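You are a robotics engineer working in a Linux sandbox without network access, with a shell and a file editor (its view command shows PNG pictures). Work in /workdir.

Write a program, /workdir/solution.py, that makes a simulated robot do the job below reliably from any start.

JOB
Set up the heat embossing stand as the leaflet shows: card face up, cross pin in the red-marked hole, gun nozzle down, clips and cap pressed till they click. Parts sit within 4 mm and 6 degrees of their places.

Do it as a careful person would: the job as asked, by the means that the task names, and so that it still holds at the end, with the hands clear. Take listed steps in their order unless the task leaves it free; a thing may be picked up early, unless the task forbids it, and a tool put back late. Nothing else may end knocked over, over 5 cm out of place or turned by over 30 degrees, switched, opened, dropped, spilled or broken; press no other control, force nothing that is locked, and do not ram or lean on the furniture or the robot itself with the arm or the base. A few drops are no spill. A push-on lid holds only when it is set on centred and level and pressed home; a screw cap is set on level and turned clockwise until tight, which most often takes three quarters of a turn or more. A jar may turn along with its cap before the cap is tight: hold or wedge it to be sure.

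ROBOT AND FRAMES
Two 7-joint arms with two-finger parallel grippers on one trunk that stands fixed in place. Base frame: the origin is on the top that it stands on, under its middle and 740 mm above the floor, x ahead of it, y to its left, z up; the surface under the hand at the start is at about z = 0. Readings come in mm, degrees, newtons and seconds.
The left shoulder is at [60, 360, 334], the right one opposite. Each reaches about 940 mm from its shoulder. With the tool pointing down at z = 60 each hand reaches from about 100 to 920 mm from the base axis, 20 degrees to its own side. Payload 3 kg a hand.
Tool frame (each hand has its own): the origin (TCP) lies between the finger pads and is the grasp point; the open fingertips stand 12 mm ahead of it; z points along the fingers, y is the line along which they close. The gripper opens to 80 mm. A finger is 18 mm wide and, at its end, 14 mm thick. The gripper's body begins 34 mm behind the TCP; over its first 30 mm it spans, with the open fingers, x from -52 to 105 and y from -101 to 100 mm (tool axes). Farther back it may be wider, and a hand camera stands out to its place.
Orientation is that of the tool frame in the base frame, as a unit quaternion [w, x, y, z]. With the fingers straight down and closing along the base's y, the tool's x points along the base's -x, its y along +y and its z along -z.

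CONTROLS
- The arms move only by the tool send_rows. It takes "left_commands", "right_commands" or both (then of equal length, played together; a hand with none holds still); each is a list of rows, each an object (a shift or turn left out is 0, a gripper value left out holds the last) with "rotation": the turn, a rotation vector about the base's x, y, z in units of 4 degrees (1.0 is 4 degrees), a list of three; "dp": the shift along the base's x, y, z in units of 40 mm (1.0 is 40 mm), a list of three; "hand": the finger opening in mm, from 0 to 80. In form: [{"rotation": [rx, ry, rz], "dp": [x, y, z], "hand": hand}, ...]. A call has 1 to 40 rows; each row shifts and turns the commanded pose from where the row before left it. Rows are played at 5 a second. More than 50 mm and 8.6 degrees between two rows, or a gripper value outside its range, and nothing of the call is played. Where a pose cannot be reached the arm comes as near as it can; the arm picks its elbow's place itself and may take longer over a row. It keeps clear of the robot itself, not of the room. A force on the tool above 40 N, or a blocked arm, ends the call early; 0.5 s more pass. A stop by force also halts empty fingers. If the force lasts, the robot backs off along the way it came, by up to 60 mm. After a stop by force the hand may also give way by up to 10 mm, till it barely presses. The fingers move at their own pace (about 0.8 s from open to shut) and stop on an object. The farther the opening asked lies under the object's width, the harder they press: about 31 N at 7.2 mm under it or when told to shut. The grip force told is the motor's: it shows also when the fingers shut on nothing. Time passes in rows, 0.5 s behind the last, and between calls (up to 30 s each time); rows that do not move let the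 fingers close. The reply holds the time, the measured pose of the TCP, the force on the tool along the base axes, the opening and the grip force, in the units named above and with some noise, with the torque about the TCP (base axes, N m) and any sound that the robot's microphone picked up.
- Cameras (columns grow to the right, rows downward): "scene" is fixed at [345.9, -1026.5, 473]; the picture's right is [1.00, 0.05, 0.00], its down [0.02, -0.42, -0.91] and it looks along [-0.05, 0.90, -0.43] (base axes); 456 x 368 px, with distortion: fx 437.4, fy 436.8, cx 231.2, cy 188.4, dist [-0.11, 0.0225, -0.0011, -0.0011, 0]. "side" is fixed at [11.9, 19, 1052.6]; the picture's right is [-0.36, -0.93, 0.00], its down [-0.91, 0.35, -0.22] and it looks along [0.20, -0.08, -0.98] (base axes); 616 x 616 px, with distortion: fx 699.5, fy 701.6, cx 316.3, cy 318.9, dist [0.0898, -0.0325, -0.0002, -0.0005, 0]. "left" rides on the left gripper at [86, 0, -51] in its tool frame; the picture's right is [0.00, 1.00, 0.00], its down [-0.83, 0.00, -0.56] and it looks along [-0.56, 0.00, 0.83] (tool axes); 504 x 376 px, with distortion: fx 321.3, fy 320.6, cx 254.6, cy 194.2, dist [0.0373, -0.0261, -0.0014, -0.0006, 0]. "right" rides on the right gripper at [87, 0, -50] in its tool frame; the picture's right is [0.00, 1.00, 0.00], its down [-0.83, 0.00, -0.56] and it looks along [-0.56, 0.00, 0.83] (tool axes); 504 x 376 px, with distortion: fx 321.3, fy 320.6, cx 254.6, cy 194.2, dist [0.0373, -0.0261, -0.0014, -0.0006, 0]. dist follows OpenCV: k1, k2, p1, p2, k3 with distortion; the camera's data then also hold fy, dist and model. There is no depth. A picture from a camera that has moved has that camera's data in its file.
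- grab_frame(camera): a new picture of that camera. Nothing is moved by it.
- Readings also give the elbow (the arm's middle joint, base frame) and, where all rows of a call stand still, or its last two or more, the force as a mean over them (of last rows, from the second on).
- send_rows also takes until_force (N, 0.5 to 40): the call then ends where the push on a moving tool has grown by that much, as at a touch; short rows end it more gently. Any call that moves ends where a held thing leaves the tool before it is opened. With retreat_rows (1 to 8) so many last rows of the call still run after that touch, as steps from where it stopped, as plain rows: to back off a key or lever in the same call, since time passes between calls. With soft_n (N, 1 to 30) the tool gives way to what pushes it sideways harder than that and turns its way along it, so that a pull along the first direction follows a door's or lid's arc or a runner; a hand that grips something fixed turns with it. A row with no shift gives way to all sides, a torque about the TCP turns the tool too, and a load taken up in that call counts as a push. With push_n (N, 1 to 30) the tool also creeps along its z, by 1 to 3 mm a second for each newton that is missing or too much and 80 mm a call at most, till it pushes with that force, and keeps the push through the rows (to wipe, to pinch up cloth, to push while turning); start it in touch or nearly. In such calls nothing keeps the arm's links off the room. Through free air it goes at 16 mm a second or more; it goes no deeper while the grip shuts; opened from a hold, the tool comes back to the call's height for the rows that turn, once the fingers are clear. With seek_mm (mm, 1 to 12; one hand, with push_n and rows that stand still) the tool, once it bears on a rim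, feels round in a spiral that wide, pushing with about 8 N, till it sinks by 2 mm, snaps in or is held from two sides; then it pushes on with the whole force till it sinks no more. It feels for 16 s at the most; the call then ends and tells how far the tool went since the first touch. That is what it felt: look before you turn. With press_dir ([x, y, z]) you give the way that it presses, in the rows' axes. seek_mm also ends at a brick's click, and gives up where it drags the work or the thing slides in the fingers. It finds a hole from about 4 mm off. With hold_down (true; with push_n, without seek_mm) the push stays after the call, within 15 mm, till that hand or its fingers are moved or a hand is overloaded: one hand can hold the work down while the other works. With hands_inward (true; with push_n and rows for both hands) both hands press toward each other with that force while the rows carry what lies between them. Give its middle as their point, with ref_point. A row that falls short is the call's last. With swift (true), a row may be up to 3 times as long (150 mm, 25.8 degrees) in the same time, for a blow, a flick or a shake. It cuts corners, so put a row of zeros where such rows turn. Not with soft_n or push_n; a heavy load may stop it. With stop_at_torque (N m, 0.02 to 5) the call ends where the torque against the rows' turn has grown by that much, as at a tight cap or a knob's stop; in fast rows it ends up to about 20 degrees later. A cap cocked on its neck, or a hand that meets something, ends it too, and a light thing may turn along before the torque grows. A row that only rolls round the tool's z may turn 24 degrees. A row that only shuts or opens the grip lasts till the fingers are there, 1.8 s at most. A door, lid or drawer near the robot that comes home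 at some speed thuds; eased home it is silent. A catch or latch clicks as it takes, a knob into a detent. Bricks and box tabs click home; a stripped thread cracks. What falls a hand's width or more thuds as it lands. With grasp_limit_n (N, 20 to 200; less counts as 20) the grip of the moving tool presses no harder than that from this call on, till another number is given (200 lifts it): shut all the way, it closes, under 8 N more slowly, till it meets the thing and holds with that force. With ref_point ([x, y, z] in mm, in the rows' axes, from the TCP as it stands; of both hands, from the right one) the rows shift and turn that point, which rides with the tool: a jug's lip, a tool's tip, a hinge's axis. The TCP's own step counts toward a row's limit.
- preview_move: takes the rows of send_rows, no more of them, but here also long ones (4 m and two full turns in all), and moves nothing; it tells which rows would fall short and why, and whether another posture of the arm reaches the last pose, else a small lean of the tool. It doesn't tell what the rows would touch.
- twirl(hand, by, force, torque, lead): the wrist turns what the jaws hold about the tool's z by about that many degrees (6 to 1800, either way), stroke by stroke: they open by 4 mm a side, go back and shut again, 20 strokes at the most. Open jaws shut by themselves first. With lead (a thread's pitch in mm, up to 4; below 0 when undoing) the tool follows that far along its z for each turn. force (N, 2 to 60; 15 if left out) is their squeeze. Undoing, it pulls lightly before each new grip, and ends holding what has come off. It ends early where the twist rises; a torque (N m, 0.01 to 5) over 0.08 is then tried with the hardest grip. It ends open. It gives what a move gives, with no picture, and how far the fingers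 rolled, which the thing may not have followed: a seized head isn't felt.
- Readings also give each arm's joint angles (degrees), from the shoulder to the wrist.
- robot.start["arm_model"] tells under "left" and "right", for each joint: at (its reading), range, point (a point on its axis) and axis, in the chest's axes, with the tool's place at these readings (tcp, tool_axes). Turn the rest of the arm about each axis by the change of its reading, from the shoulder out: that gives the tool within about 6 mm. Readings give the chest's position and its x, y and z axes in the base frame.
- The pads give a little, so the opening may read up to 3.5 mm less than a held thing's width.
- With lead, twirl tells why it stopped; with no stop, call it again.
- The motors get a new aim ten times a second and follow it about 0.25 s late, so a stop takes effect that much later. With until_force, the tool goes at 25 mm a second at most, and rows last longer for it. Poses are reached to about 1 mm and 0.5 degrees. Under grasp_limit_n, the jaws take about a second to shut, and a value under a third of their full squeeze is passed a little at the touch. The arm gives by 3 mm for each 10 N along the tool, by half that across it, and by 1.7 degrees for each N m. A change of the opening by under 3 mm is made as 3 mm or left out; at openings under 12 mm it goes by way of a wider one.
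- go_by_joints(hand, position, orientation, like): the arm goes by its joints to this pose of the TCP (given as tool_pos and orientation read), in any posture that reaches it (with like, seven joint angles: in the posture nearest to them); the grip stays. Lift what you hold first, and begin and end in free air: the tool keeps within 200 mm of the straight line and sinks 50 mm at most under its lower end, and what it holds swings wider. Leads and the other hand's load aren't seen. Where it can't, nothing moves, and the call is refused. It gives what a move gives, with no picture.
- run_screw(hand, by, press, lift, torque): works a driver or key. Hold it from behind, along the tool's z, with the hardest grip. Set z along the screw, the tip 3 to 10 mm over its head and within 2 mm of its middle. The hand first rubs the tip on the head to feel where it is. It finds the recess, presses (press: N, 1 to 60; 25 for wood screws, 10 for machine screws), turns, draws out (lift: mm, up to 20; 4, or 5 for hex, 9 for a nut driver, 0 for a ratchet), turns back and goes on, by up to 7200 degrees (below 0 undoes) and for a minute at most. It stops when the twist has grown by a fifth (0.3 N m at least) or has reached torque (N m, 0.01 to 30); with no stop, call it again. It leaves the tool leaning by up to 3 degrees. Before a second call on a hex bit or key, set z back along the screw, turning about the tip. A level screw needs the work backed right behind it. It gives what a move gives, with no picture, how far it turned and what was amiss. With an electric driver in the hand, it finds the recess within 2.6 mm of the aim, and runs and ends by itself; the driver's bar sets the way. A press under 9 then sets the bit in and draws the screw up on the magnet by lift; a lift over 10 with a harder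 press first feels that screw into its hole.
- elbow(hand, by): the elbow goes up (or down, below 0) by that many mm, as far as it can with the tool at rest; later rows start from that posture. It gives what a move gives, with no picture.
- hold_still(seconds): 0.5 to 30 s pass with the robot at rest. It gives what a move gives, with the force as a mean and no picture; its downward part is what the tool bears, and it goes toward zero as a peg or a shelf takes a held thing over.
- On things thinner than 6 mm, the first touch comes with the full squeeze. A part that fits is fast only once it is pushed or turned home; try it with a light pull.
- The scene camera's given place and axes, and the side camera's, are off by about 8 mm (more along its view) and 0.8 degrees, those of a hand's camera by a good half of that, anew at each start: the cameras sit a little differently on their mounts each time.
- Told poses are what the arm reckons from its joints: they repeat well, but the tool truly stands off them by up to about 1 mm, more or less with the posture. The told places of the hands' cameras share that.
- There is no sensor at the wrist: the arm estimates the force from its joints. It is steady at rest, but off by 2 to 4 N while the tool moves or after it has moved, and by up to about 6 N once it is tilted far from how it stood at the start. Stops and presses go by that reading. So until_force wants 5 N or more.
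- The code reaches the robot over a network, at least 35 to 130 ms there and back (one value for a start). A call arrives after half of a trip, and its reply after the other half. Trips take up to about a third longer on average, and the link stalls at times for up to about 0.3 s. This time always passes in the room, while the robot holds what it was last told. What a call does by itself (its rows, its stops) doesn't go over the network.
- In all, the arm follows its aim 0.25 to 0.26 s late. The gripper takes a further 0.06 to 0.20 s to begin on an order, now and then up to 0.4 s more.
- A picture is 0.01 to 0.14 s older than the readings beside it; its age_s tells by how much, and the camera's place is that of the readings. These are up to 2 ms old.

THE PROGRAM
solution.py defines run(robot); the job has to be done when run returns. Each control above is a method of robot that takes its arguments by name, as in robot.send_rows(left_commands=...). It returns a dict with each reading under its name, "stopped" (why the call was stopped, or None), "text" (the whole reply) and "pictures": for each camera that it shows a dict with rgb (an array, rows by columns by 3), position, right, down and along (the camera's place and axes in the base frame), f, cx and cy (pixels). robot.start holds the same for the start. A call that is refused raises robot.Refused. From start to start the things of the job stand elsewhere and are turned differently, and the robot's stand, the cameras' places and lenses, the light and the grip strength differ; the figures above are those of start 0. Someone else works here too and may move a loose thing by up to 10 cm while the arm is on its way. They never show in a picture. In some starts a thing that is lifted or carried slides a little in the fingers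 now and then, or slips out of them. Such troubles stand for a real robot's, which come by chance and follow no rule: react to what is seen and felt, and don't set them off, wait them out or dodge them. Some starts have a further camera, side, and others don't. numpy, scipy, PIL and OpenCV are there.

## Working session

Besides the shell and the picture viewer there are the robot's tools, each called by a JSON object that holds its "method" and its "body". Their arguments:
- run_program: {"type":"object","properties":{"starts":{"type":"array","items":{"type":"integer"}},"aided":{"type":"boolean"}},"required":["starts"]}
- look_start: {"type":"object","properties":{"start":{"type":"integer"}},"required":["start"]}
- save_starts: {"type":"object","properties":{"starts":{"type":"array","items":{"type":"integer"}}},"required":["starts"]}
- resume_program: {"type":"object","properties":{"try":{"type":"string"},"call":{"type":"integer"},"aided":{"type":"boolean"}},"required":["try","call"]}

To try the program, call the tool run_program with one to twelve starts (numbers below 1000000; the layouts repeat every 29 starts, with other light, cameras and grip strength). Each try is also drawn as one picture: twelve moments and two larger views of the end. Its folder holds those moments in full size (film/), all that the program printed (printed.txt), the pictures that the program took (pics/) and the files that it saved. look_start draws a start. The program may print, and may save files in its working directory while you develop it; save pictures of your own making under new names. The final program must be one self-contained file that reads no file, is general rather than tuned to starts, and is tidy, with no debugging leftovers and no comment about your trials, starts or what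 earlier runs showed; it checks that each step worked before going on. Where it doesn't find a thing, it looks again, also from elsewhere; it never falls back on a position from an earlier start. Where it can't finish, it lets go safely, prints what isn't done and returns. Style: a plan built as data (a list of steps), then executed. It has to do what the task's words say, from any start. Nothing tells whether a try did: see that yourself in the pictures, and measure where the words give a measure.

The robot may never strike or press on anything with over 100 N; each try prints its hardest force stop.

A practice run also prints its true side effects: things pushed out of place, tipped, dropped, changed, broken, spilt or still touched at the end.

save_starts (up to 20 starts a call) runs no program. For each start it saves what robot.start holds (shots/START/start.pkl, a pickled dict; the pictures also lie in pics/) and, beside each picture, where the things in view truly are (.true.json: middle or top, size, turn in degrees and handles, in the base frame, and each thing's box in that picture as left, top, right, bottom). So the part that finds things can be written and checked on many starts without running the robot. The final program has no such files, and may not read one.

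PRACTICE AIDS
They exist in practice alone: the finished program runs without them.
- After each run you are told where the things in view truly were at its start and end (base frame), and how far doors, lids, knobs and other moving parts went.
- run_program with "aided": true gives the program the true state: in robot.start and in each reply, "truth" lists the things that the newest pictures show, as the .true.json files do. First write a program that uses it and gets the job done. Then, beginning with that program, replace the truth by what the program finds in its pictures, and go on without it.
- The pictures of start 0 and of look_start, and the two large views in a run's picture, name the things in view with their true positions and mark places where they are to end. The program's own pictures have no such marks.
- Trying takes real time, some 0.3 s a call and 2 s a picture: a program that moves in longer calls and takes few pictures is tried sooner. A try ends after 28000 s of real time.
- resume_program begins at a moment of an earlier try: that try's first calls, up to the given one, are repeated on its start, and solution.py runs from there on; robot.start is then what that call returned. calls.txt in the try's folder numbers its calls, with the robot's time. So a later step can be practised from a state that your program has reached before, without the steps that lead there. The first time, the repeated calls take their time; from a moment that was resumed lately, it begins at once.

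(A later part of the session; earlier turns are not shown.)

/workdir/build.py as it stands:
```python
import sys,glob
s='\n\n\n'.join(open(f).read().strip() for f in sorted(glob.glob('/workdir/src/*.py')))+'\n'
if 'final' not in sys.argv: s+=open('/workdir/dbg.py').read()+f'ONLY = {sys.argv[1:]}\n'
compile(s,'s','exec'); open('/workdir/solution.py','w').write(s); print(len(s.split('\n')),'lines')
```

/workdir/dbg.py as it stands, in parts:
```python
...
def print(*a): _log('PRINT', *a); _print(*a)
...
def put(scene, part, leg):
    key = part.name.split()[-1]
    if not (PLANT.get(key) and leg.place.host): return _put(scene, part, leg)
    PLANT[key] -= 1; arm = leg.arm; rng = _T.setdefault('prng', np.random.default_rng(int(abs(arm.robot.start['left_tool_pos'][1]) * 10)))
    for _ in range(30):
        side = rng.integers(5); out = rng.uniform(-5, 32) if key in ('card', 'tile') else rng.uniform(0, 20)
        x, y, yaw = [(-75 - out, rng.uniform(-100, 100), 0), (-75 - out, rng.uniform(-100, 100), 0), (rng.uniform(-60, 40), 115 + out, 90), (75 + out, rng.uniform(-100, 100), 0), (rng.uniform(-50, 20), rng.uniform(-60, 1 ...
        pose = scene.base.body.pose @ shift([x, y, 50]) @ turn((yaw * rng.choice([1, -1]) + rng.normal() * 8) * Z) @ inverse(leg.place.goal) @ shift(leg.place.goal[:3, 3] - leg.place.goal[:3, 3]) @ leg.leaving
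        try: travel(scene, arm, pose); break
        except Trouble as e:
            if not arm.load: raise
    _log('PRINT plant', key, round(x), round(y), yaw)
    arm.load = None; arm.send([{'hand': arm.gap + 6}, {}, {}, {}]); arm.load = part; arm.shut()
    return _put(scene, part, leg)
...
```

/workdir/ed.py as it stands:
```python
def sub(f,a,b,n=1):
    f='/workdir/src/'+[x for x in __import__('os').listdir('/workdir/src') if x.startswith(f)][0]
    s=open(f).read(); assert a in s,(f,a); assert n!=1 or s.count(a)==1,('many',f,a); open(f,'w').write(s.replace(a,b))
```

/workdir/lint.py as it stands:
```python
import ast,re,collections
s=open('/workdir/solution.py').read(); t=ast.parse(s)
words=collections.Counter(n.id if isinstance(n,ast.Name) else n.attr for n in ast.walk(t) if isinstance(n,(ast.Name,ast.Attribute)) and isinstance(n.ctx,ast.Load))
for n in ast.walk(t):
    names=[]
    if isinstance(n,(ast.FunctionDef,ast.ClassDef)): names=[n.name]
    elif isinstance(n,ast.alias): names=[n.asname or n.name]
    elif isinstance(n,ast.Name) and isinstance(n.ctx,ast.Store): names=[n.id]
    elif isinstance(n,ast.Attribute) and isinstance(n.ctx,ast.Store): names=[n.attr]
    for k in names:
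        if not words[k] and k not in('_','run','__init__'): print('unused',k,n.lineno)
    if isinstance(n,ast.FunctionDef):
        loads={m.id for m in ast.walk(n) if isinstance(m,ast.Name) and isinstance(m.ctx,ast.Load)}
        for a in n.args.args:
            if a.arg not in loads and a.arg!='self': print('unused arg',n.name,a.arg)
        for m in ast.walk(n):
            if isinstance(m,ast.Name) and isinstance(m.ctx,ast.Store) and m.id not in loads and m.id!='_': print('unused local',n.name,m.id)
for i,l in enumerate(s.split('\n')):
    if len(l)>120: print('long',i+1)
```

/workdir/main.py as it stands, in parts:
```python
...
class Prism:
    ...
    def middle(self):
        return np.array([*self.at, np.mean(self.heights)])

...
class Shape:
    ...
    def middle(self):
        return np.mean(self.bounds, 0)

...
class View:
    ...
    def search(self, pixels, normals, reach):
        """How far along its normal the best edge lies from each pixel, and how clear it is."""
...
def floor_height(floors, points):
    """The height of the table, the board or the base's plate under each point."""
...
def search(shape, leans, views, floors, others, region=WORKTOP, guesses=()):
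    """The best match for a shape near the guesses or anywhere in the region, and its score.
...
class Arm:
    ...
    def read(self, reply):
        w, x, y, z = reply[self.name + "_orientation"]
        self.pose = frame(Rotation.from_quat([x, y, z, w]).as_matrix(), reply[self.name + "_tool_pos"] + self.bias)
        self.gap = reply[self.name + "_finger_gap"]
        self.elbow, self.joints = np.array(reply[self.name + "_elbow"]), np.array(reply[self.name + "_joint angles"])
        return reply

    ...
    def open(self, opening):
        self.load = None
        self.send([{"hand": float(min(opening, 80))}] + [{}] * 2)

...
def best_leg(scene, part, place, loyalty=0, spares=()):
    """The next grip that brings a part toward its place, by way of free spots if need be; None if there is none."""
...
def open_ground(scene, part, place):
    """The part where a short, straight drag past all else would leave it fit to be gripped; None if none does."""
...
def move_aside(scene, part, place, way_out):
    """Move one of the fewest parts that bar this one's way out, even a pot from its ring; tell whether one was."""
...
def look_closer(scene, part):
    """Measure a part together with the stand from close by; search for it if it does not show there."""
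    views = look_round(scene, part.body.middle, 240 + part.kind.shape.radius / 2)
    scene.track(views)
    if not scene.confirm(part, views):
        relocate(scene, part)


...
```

View /workdir/v/s.png

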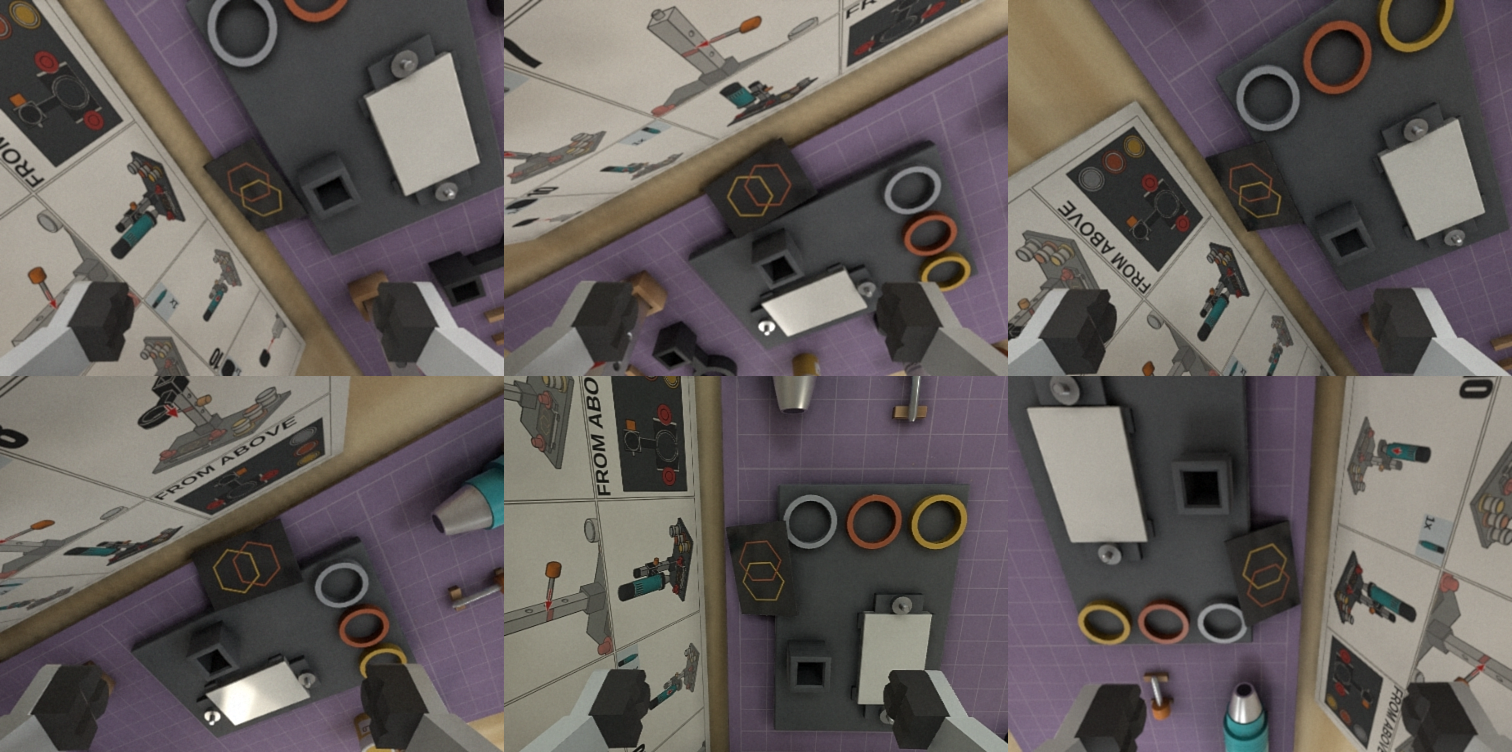

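```bash
cd /workdir; grep -v "find [^t]" runs/060_start195/log.txt | sed -n 23,27p | cut -c1-170; python3 - <<'E'
import glob,re,numpy as np
R=[]
for f in sorted(glob.glob('runs/0[45]*_start*/log.txt')+glob.glob('runs/06*/log.txt')):
    L=open(f).read().split('\n'); short=None; stage=False
    for l in L:
        if ' leg ' in l: stage='STAGE' in l; short=None
        m=re.search(r'\] short (\S+)',l)
        if m: short=float(m[1])
        m=re.search(r'confirm ok tile e\[(.*?)\] lean (\S+)/(\S+)',l)
        if m and short is not None and not stage:
            R.append((short,float(m[2]),float(m[3]),f[5:17])); short=None
a=np.array([r[:3] for r in R]); print(len(a)); ok=a[:,2]<1
print('short',np.percentile(a[ok,0],[0,5,50,95,99,100]),'lean',np.percentile(a[ok,1],[50,95,99,100]))
print([r for r in R if r[2]>=1 or r[0]>1.2])
E
```

```text
[114 179] short 1.6
[118 183] track base e[0.1 0. -2.2] lean 0.0/0 yaw 0.1/-90 0.52 |
[118 183] confirm ok tile e[-0.2 0.6 -2.6] lean 3.5/4 yaw -179.4/-89 0.91
[118 183] leg card right [379. 205. 31.] tilt 0 cam -90 -> [402. -65. 42.] tilt 0 cam -90 0.1s
[123 188] elbow right [248. -172. 524.] -> [229. -161. 530.] [44. 39. 17. 104. -17. 39. -19.] tool moved 0.9
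227
short [-1.    -0.6    0.3    1.4    2.079  3.2  ] lean [0.2 0.9 1.1 2.5]
[(1.9, 0.4, 0.0, '040_start12/'), (1.4, 0.3, 0.0, '041_start10/'), (1.3, 0.5, 0.0, '041_start16/'), (1.4, 0.9, 0.0, '041_start17/'), (1.7, 2.0, 4.0, '041_start6/l'), (1.7, 0.0, 0.0, '041_start7/l'), (2.1, 0.5, 0.0, '047_start113'), (2.0, 0.3, 0.0, '049_start111'), (1.9, 0.1, 0.0, '049_start120'), (1.3, 0.3, 0.0, '050_start126'), (1.3, 0.1, 0.0, '050_start127'), (1.5, 0.7, 0.0, '050_start129'), (1.8, 1.1, 4.0, '051_start142'), (1.3, 0.1, 0.0, '051_start143'), (-0.5, 1.4, 4.0, '052_start140'), (2.3, 0.9, 0.0, '052_start142'), (1.4, 0.9, 0.0, '052_start146'), (1.3, 0.4, 0.0, '054_start157'), (1.4, 0.1, 0.0, '057_start157'), (1.4, 0.5, 0.0, '057_start169'), (1.4, 0.2, 0.0, '058_start179'), (1.6, 3.5, 4.0, '060_start195'), (2.1, 3.0, 4.0, '060_start195'), (3.2, 0.9, 0.0, '060_start196')]
```

```bash
cd /workdir; for r in 041_start6 051_start142 052_start140; do echo == $r; grep -E "confirm.*(tile|card)|heard|STOPPED|Trying" runs/$r/log.txt | cut -c1-130; done; echo; for r in 051_start142 052_start140; do grep -B9 -m1 "confirm ok tile" runs/$r/log.txt | cut -c1-150; done
```

```text
== 041_start6
[69 100] STOPPED stopped in row 5 (left hand): the held thing left the tool; the commanded pose is now the measured one
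[71 103] PRINT Trying again, as the tile has left the fingers.
[110 155] confirm ok tile e[0.1 -0.5 -1.7] lean 2.0/4 yaw 0.7/91 0.83
[136 186] confirm ok card e[-0. -1.6 -0.1] lean 1.2/0 yaw 0.0/-90 0.80
[167 221] send_rows heard = snap -0.4 22.1
[201 261] send_rows heard = snap -0.8 22.4
[298 384] STOPPED stopped in row 4 (left hand): the held thing left the tool; the commanded pose is now the measured one
[300 387] PRINT Trying again, as the silver pot has left the fingers.
== 051_start142
[82 119] confirm ok tile e[0.9 -0.9 -0.7] lean 1.1/4 yaw 179.4/90 0.82
[108 152] confirm ok card e[0.3 -0.2 -0.6] lean 1.2/0 yaw -1.0/-91 0.71
[135 182] send_rows heard = snap -0.4 16.4
[171 224] send_rows heard = snap 0.4 29.2
[240 305] PRINT Trying again, as the fingers shut to 0 mm, which does not fit the silver pot.
[416 547] PRINT Trying again, as no grip on the pin leaves the hand enough room.
[494 636] PRINT Trying again, as the pin was not found.
[558 725] send_rows heard = snap 0.7 26.2
[606 790] confirm ok card e[1.2 0.6 -0.9] lean 0.6/0 yaw -0.4/-91 0.76
[606 790] confirm ok tile e[1. -0. 0.6] lean 0.8/0 yaw -179.5/90 0.70
== 052_start140
[70 108] STOPPED stopped in row 4 (right hand): the held thing left the tool; the commanded pose is now the measured one
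[72 111] PRINT Trying again, as the tile has left the fingers.
[112 174] confirm ok tile e[1.2 -2. -3.9] lean 1.4/4 yaw 179.5/90 0.85
[142 212] confirm ok card e[0.2 -0.5 1.6] lean 0.3/0 yaw -0.2/-90 0.75
[168 245] send_rows heard = snap -1.6 16.3
[252 393] send_rows heard = snap 0.4 26.6
[486 698] send_rows heard = snap 0.1 22.6
[535 767] confirm ok card e[1.6 0.5 1.4] lean 0.7/0 yaw -0.3/-90 0.75
[535 767] confirm ok tile e[-0.1 0.1 -0.2] lean 1.1/0 yaw 179.8/90 0.80

[66 96] shut 55.2 [5. 18. 1. 152. -37. 23. -21.] [324. 17. 22. -39.]
[70 101] load tile e[0.6 -0.6 -0.8] lean 0.3/1 yaw 179.8/90 0.83
[70 101] track base e[0.3 0. -1.1] lean 0.0/0 yaw -0.2/-90 0.50 |
[75 107] settle [0.1 0.6 -0.3] [29. 28. 24. 129. -31. 43. -12.] [449. 10. 39. -28.]
[76 109] feel touch [-0.2 -0.5 7.5] F [1.2, 0.6, -1.4] gap 55.2
[77 113] wiggle [353.2 -24.2 43.2] [0.0, 1.0, 0.3]
[78 115] feel touch [-0.2 -0.5 3.8] F [1.1, 0.8, -0.9] gap 55.2
[78 115] short 1.8
[82 119] track base e[0.4 0. -0.7] lean 0.0/0 yaw -0.2/-90 0.53 |
[82 119] confirm ok tile e[0.9 -0.9 -0.7] lean 1.1/4 yaw 179.4/90 0.82
[93 143] leg tile left [410. 215. 24.] tilt 8 cam 105 -> [352. -75. 37.] tilt 8 cam 90 2.3s
[100 154] shut 55.0 [27. 18. -5. 154. -20. 14. -33.] [324. 9. 14. -44.]
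[104 159] load tile e[1.3 -2.2 -3.4] lean 0.3/0 yaw -179.8/90 0.82
[104 159] track base e[1. -1. -1.8] lean 0.0/0 yaw -0.1/-90 0.52 |
[105 161] settle [-0.4 -0.1 -0.1] [45. 28. 11. 126. -18. 34. -20.] [466. 6. 34. -29.]
[106 164] feel touch [0.6 -0.2 4. ] F [-1.2, -0.9, -0.9] gap 55.0
[107 168] wiggle [353.8 -75. 39.5] [0.6, -2.8, -0.2]
[108 169] short -0.5
[112 174] track base e[0.7 -0.9 -3.2] lean 0.0/0 yaw -0.1/-90 0.59 |
[112 174] confirm ok tile e[1.2 -2. -3.9] lean 1.4/4 yaw 179.5/90 0.85
```

```bash
cd /workdir; python3 - <<'E'
from ed import sub
sub('h','''    """Get room for a grip: move another part aside, or drag this one out, or clear the way for that."""
    if not move_aside(scene, part, place, best_leg):
        goal = open_ground(scene, part, place)
''','''    """Get room for a grip: move another part aside, look closer, drag this one out, or clear the way for that."""
    if move_aside(scene, part, place, best_leg):
        return
    look_closer(scene, part)
    if not best_leg(scene, part, place):
        goal = open_ground(scene, part, place)
''')
sub('g','''            if length % 15 == 0 and np.ptp(floor_height(floors, goal.points)) == 0:
''','''            level = np.ptp(floor_height(floors, goal.points)) == 0
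            if level and length % 15 == 0 and start.middle[2] < goal.middle[2] + 30:
''')
E
sed -i 's/^PLANT = .*/PLANT = {"pot": 3, "clip": 2}/; s/side = rng.integers(5);/side = rng.choice([0, 1, 2, 4, 4]);/; s/shift(\[x, y, 50\])/shift([x, y - 60 * (key == "pot"), 45])/' dbg.py; python3 build.py tile card clip pot; python3 lint.py | grep -v "^long 2[2-9]"
```

```text
2336 lines
unused local stances cost
unused local stances cost
unused local stances cost
unused arg _leg scene
unused arg _look arm
unused arg _fore link
unused arg _reach arm
unused __getattr__ 2224
```

{"method": "run_program", "body": {"starts": [197,198,199,200,201,202], "aided": true}}

```text
start 197: the program ran to its end; ended at 660 s after 456 calls; force stops 0; side effects: none; picture: runs/061_start197/film.png
truly, at the start (base frame, mm): gold powder pot middle [203.0, -116.0, 19.0], turned -149.0 degrees; copper powder pot middle [200.0, -39.0, 23.0], turned -71.0 degrees; silver powder pot middle [275.0, -174.0, 28.0], turned -59.0 degrees; white tile middle [373.0, 298.0, 12.0], turned -61.0 degrees; powdered card middle [380.0, 205.0, 20.0], turned -90.0 degrees; square column middle [490.0, 85.0, 88.0], turned -90.0 degrees; cross pin middle [406.0, -288.0, 18.0], turned 152.0 degrees; holder arm middle [378.0, 94.0, 25.0], turned 71.0 degrees; cordless heat gun middle [496.0, -360.0, 32.0], turned -180.0 degrees; red clip middle [171.0, 211.0, 9.0], turned 146.0 degrees; red clip middle [258.0, 298.0, 15.0], turned -9.0 degrees; column cap middle [120.0, 49.0, 8.0], turned 45.0 degrees; heat stand leaflet middle [676.0, -102.0, 133.0], turned -91.0 degrees; stand base middle [430.0, -100.0, 31.0], turned -90.0 degrees; purple project board middle [385.0, -100.0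, 16.0], turned -90.0 degrees; napkin middle [431.0, 461.0, 27.0], its own corners [[329.0, 567.0, 45.0], [367.0, 430.0, 0.0], [522.0, 366.0, 8.0], [581.0, 447.0, 15.0]], 23% lying open
truly, at the end (base frame, mm): gold powder pot middle [381.0, -186.0, 42.0], turned -67.0 degrees; copper powder pot middle [430.0, -186.0, 42.0], turned 59.0 degrees; silver powder pot middle [480.0, -187.0, 42.0], turned -99.0 degrees; white tile middle [402.0, -65.0, 27.0], turned -90.0 degrees; powdered card middle [402.0, -64.0, 33.0], turned -90.0 degrees; square column middle [490.0, 85.0, 88.0], turned -90.0 degrees; cross pin middle [406.0, -288.0, 18.0], turned 158.0 degrees; holder arm middle [378.0, 94.0, 25.0], turned 71.0 degrees; cordless heat gun middle [496.0, -360.0, 32.0], turned -180.0 degrees; red clip middle [402.0, -12.0, 44.0], turned 112.0 degrees; red clip middle [402.0, -118.0, 44.0], turned 16.0 degrees; column cap middle [120.0, 49.0, 8.0], turned 45.0 degrees
Trying again, as the first clip has left the fingers.
Trying again, as the first clip has left the fingers.
Trying again, as the second clip is not where it was.
Trying again, as the gold pot has left the fingers.
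Trying again, as the gold pot has left the fingers.
Trying again, as the gold pot has left the fingers.
The stand is set up.

start 198: the program ran to its end; ended at 1031 s after 607 calls; force stops 2, the hardest at 50 N; side effects: none; picture: runs/061_start198/film.png
truly, at the start (base frame, mm): gold powder pot middle [244.0, -89.0, 28.0], turned 35.0 degrees; copper powder pot middle [245.0, -199.0, 28.0], turned -155.0 degrees; silver powder pot middle [146.0, -78.0, 19.0], turned -100.0 degrees; white tile middle [407.0, 223.0, 13.0], turned 105.0 degrees; powdered card middle [330.0, 205.0, 20.0], turned -90.0 degrees; square column middle [440.0, 85.0, 88.0], turned -90.0 degrees; cross pin middle [355.0, -288.0, 18.0], turned 152.0 degrees; holder arm middle [322.0, 95.0, 25.0], turned -90.0 degrees; cordless heat gun middle [446.0, -360.0, 32.0], turned -180.0 degrees; red clip middle [117.0, 205.0, 9.0], turned -67.0 degrees; red clip middle [164.0, 280.0, 16.0], turned 170.0 degrees; column cap middle [160.0, 74.0, 13.0], turned -92.0 degrees; heat stand leaflet middle [620.0, -122.0, 133.0], turned -90.0 degrees; napkin middle [381.0, 461.0, 27.0], its own corners [[279.0, 567.0, 45.0], [317.0, 430.0, 0.0], [472.0, 365.0, 8.0], [531.0, 446.0, 15.0]], 23% lying open; stand base middle [380.0, -100.0, 31.0], turned -90.0 degrees; teal ribbon reel middle [670.0, -600.0, 10.0], turned 90.0 degrees
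truly, at the end (base frame, mm): gold powder pot middle [331.0, -187.0, 42.0], turned -61.0 degrees; copper powder pot middle [380.0, -187.0, 42.0], turned -76.0 degrees; silver powder pot middle [430.0, -187.0, 42.0], turned 20.0 degrees; white tile middle [352.0, -65.0, 27.0], turned 90.0 degrees; powdered card middle [352.0, -65.0, 33.0], turned -90.0 degrees; square column middle [440.0, 85.0, 88.0], turned -89.0 degrees; cross pin middle [355.0, -288.0, 18.0], turned 160.0 degrees; holder arm middle [322.0, 95.0, 25.0], turned -90.0 degrees; cordless heat gun middle [446.0, -360.0, 32.0], turned -180.0 degrees; red clip middle [352.0, -118.0, 44.0], turned 8.0 degrees; red clip middle [352.0, -12.0, 44.0], turned 67.0 degrees; column cap middle [160.0, 74.0, 13.0], turned -92.0 degrees
Trying again, as the first clip has left the fingers.
Trying again, as the first clip has left the fingers.
Trying again, as the gold pot has left the fingers.
Trying again, as the gold pot has left the fingers.
Trying again, as the gold pot has left the fingers.
The stand is set up.

start 199: the program ran to its end; ended at 734 s after 515 calls; force stops 0; side effects: none; picture: runs/061_start199/film.png
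truly, at the start (base frame, mm): gold powder pot middle [184.0, -44.0, 17.0], turned 91.0 degrees; copper powder pot middle [281.0, -24.0, 28.0], turned 98.0 degrees; silver powder pot middle [262.0, -187.0, 28.0], turned 35.0 degrees; white tile middle [506.0, 273.0, 13.0], turned -131.0 degrees; powdered card middle [380.0, 205.0, 20.0], turned -90.0 degrees; square column middle [490.0, 85.0, 88.0], turned -90.0 degrees; cross pin middle [405.0, -288.0, 18.0], turned 152.0 degrees; holder arm middle [372.0, 95.0, 25.0], turned -90.0 degrees; cordless heat gun middle [496.0, -360.0, 32.0], turned -180.0 degrees; red clip middle [168.0, 200.0, 9.0], turned -139.0 degrees; red clip middle [223.0, 117.0, 18.0], turned 126.0 degrees; column cap middle [187.0, 12.0, 8.0], turned 14.0 degrees; heat stand leaflet middle [671.0, -115.0, 133.0], turned -92.0 degrees; stand base middle [430.0, -100.0, 31.0], turned -90.0 degrees; purple project board middle [385.0, -100.0, 16.0], turned -90.0 degrees; napkin middle [431.0, 461.0, 27.0], its own corners [[329.0, 567.0, 45.0], [367.0, 430.0, 0.0], [522.0, 365.0, 8.0], [581.0, 446.0, 15.0]], 23% lying open
truly, at the end (base frame, mm): gold powder pot middle [380.0, -186.0, 42.0], turned -66.0 degrees; copper powder pot middle [430.0, -186.0, 42.0], turned 67.0 degrees; silver powder pot middle [481.0, -186.0, 42.0], turned 105.0 degrees; white tile middle [402.0, -65.0, 27.0], turned -90.0 degrees; powdered card middle [403.0, -65.0, 33.0], turned -90.0 degrees; square column middle [490.0, 85.0, 88.0], turned -90.0 degrees; cross pin middle [405.0, -288.0, 18.0], turned 160.0 degrees; holder arm middle [372.0, 95.0, 25.0], turned -90.0 degrees; cordless heat gun middle [496.0, -360.0, 32.0], turned -180.0 degrees; red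 clip middle [402.0, -12.0, 44.0], turned 168.0 degrees; red clip middle [402.0, -118.0, 44.0], turned 37.0 degrees; column cap middle [187.0, 12.0, 8.0], turned 14.0 degrees
Trying again, as the first clip has left the fingers.
Trying again, as the first clip has left the fingers.
Trying again, as the gold pot has left the fingers.
Trying again, as the gold pot has left the fingers.
Trying again, as the gold pot has left the fingers.
The stand is set up.

start 200: the program ran to its end; ended at 1008 s after 779 calls; force stops 0; side effects: none; picture: runs/061_start200/film.png
truly, at the start (base frame, mm): gold powder pot middle [224.0, 7.0, 28.0], turned 11.0 degrees; copper powder pot middle [200.0, -49.0, 28.0], turned 64.0 degrees; silver powder pot middle [126.0, -117.0, 17.0], turned -107.0 degrees; white tile middle [416.0, 331.0, 13.0], turned 118.0 degrees; powdered card middle [330.0, 255.0, 20.0], turned -90.0 degrees; square column middle [440.0, 135.0, 88.0], turned -90.0 degrees; cross pin middle [355.0, -238.0, 18.0], turned 152.0 degrees; holder arm middle [358.0, 171.0, 25.0], turned -92.0 degrees; cordless heat gun middle [446.0, -310.0, 32.0], turned -180.0 degrees; red clip middle [230.0, 270.0, 18.0], turned -90.0 degrees; red clip middle [115.0, 173.0, 9.0], turned -65.0 degrees; column cap middle [205.0, 141.0, 17.0], turned 35.0 degrees; heat stand leaflet middle [625.0, -102.0, 133.0], turned -91.0 degrees; stand base middle [380.0, -50.0, 31.0], turned -90.0 degrees; purple project board middle [335.0, -50.0, 16.0], turned -90.0 degrees; napkin middle [381.0, 511.0, 27.0], its own corners [[279.0, 617.0, 45.0], [317.0, 480.0, 0.0], [472.0, 415.0, 8.0], [531.0, 496.0, 15.0]], 23% lying open
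truly, at the end (base frame, mm): gold powder pot middle [733.0, 251.0, 16.0], turned -178.0 degrees; copper powder pot middle [200.0, -49.0, 28.0], turned 64.0 degrees; silver powder pot middle [126.0, -117.0, 17.0], turned -107.0 degrees; white tile middle [353.0, -14.0, 27.0], turned 90.0 degrees; powdered card middle [353.0, -14.0, 33.0], turned -90.0 degrees; square column middle [440.0, 135.0, 88.0], turned -90.0 degrees; cross pin middle [355.0, -238.0, 18.0], turned 157.0 degrees; holder arm middle [358.0, 171.0, 25.0], turned -92.0 degrees; cordless heat gun middle [446.0, -310.0, 32.0], turned -180.0 degrees; red clip middle [352.0, -68.0, 44.0], turned 52.0 degrees; red clip middle [352.0, 38.0, 44.0], turned -96.0 degrees; column cap middle [205.0, 141.0, 17.0], turned 35.0 degrees
Trying again, as the first clip has left the fingers.
Trying again, as the first clip has left the fingers.
Trying again, as the gold pot has left the fingers.
Drawing the gold pot out to where it can be gripped.
Trying again, as there is no room to put the fingers on the gold pot.
Drawing the gold pot out to where it can be gripped.
Trying again, as there is no room to put the fingers on the gold pot.
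Drawing the gold pot out to where it can be gripped.
Trying again, as there is no room to put the fingers on the gold pot.
Drawing the gold pot out to where it can be gripped.
Trying again, as there is no room to put the fingers on the gold pot.
Drawing the gold pot out to where it can be gripped.
Trying again, as there is no room to put the fingers on the gold pot.
Drawing the gold pot out to where it can be gripped.
Trying again, as there is no room to put the fingers on the gold pot.
Drawing the gold pot out to where it can be gripped.
Trying again, as there is no room to put the fingers on the gold pot.
Stopping, as the gold pot could not be brought to its place.
Not done: stand the gold pot in its ring; stand the copper pot in its ring; stand the silver pot in its ring

start 201: the program ran to its end; ended at 665 s after 449 calls; force stops 0; side effects: none; picture: runs/061_start201/film.png
truly, at the start (base frame, mm): gold powder pot middle [246.0, 12.0, 28.0], turned -157.0 degrees; copper powder pot middle [147.0, -153.0, 19.0], turned -54.0 degrees; silver powder pot middle [224.0, -153.0, 28.0], turned -4.0 degrees; white tile middle [321.0, 318.0, 13.0], turned 180.0 degrees; powdered card middle [330.0, 255.0, 20.0], turned -90.0 degrees; square column middle [440.0, 135.0, 88.0], turned -90.0 degrees; cross pin middle [355.0, -238.0, 18.0], turned 152.0 degrees; holder arm middle [322.0, 145.0, 25.0], turned -90.0 degrees; cordless heat gun middle [446.0, -310.0, 32.0], turned -180.0 degrees; red clip middle [176.0, 257.0, 18.0], turned 123.0 degrees; red clip middle [261.0, 234.0, 18.0], turned 34.0 degrees; column cap middle [113.0, 121.0, 8.0], turned 170.0 degrees; heat stand leaflet middle [615.0, -62.0, 133.0], turned -90.0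 degrees; stand base middle [380.0, -50.0, 31.0], turned -90.0 degrees; napkin middle [381.0, 511.0, 27.0], its own corners [[279.0, 617.0, 45.0], [317.0, 480.0, 0.0], [472.0, 415.0, 8.0], [531.0, 496.0, 15.0]], 23% lying open; purple project board middle [335.0, -50.0, 16.0], turned -90.0 degrees
truly, at the end (base frame, mm): gold powder pot middle [272.0, -50.0, 26.0], turned 59.0 degrees; copper powder pot middle [147.0, -153.0, 19.0], turned -54.0 degrees; silver powder pot middle [224.0, -153.0, 28.0], turned -4.0 degrees; white tile middle [353.0, -15.0, 27.0], turned 90.0 degrees; powdered card middle [353.0, -15.0, 33.0], turned -90.0 degrees; square column middle [440.0, 135.0, 88.0], turned -90.0 degrees; cross pin middle [355.0, -238.0, 18.0], turned 158.0 degrees; holder arm middle [322.0, 145.0, 25.0], turned -90.0 degrees; cordless heat gun middle [446.0, -310.0, 32.0], turned -180.0 degrees; red clip middle [352.0, -68.0, 44.0], turned -137.0 degrees; red clip middle [352.0, 38.0, 44.0], turned 34.0 degrees; column cap middle [113.0, 121.0, 8.0], turned 170.0 degrees
Trying again, as the first clip has left the fingers.
Trying again, as the first clip has left the fingers.
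Trying again, as the gold pot has left the fingers.
Trying again, as the gold pot has left the fingers.
Trying again, as the gold pot has left the fingers.
Trying again, as the gold pot is not where it was.
Trying again, as the gold pot is not where it was.
Trying again, as the gold pot is not where it was.
Trying again, as the gold pot is not where it was.
Trying again, as the gold pot is not where it was.
Stopping, as the gold pot could not be brought to its place.
Not done: stand the gold pot in its ring; stand the copper pot in its ring; stand the silver pot in its ring

start 202: the program ran to its end; ended at 756 s after 491 calls; force stops 0; side effects: none; picture: runs/061_start202/film.png
truly, at the start (base frame, mm): gold powder pot middle [150.0, -56.0, 19.0], turned -150.0 degrees; copper powder pot middle [183.0, -139.0, 28.0], turned -114.0 degrees; silver powder pot middle [235.0, -8.0, 28.0], turned 180.0 degrees; white tile middle [443.0, 247.0, 13.0], turned -172.0 degrees; powdered card middle [330.0, 205.0, 20.0], turned -90.0 degrees; square column middle [440.0, 85.0, 88.0], turned -90.0 degrees; cross pin middle [355.0, -288.0, 18.0], turned 152.0 degrees; holder arm middle [333.0, 76.0, 25.0], turned -104.0 degrees; cordless heat gun middle [446.0, -360.0, 32.0], turned -180.0 degrees; red clip middle [171.0, 231.0, 18.0], turned 47.0 degrees; red clip middle [82.0, 147.0, 9.0], turned 149.0 degrees; column cap middle [199.0, -269.0, 17.0], turned 180.0 degrees; heat stand leaflet middle [624.0, -103.0, 133.0], turned -89.0 degrees; napkin middle [381.0, 461.0, 27.0], its own corners [[279.0, 567.0, 45.0], [317.0, 430.0, 0.0], [472.0, 365.0, 8.0], [531.0, 446.0, 15.0]], 23% lying open; patterned paper pad middle [615.0, 540.0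, 5.0], turned -83.0 degrees; stand base middle [380.0, -100.0, 31.0], turned -90.0 degrees
truly, at the end (base frame, mm): gold powder pot middle [331.0, -187.0, 42.0], turned -166.0 degrees; copper powder pot middle [380.0, -187.0, 42.0], turned -34.0 degrees; silver powder pot middle [431.0, -186.0, 42.0], turned 149.0 degrees; white tile middle [352.0, -65.0, 27.0], turned 90.0 degrees; powdered card middle [352.0, -65.0, 33.0], turned -90.0 degrees; square column middle [440.0, 85.0, 88.0], turned -90.0 degrees; cross pin middle [355.0, -288.0, 18.0], turned 162.0 degrees; holder arm middle [333.0, 76.0, 25.0], turned -104.0 degrees; cordless heat gun middle [446.0, -360.0, 32.0], turned -180.0 degrees; red clip middle [352.0, -118.0, 44.0], turned -117.0 degrees; red clip middle [352.0, -12.0, 44.0], turned 119.0 degrees; column cap middle [199.0, -269.0, 17.0], turned 180.0 degrees
Trying again, as the first clip has left the fingers.
Trying again, as the first clip has left the fingers.
Trying again, as the gold pot has left the fingers.
Trying again, as the gold pot has left the fingers.
Trying again, as the gold pot has left the fingers.
The stand is set up.
```

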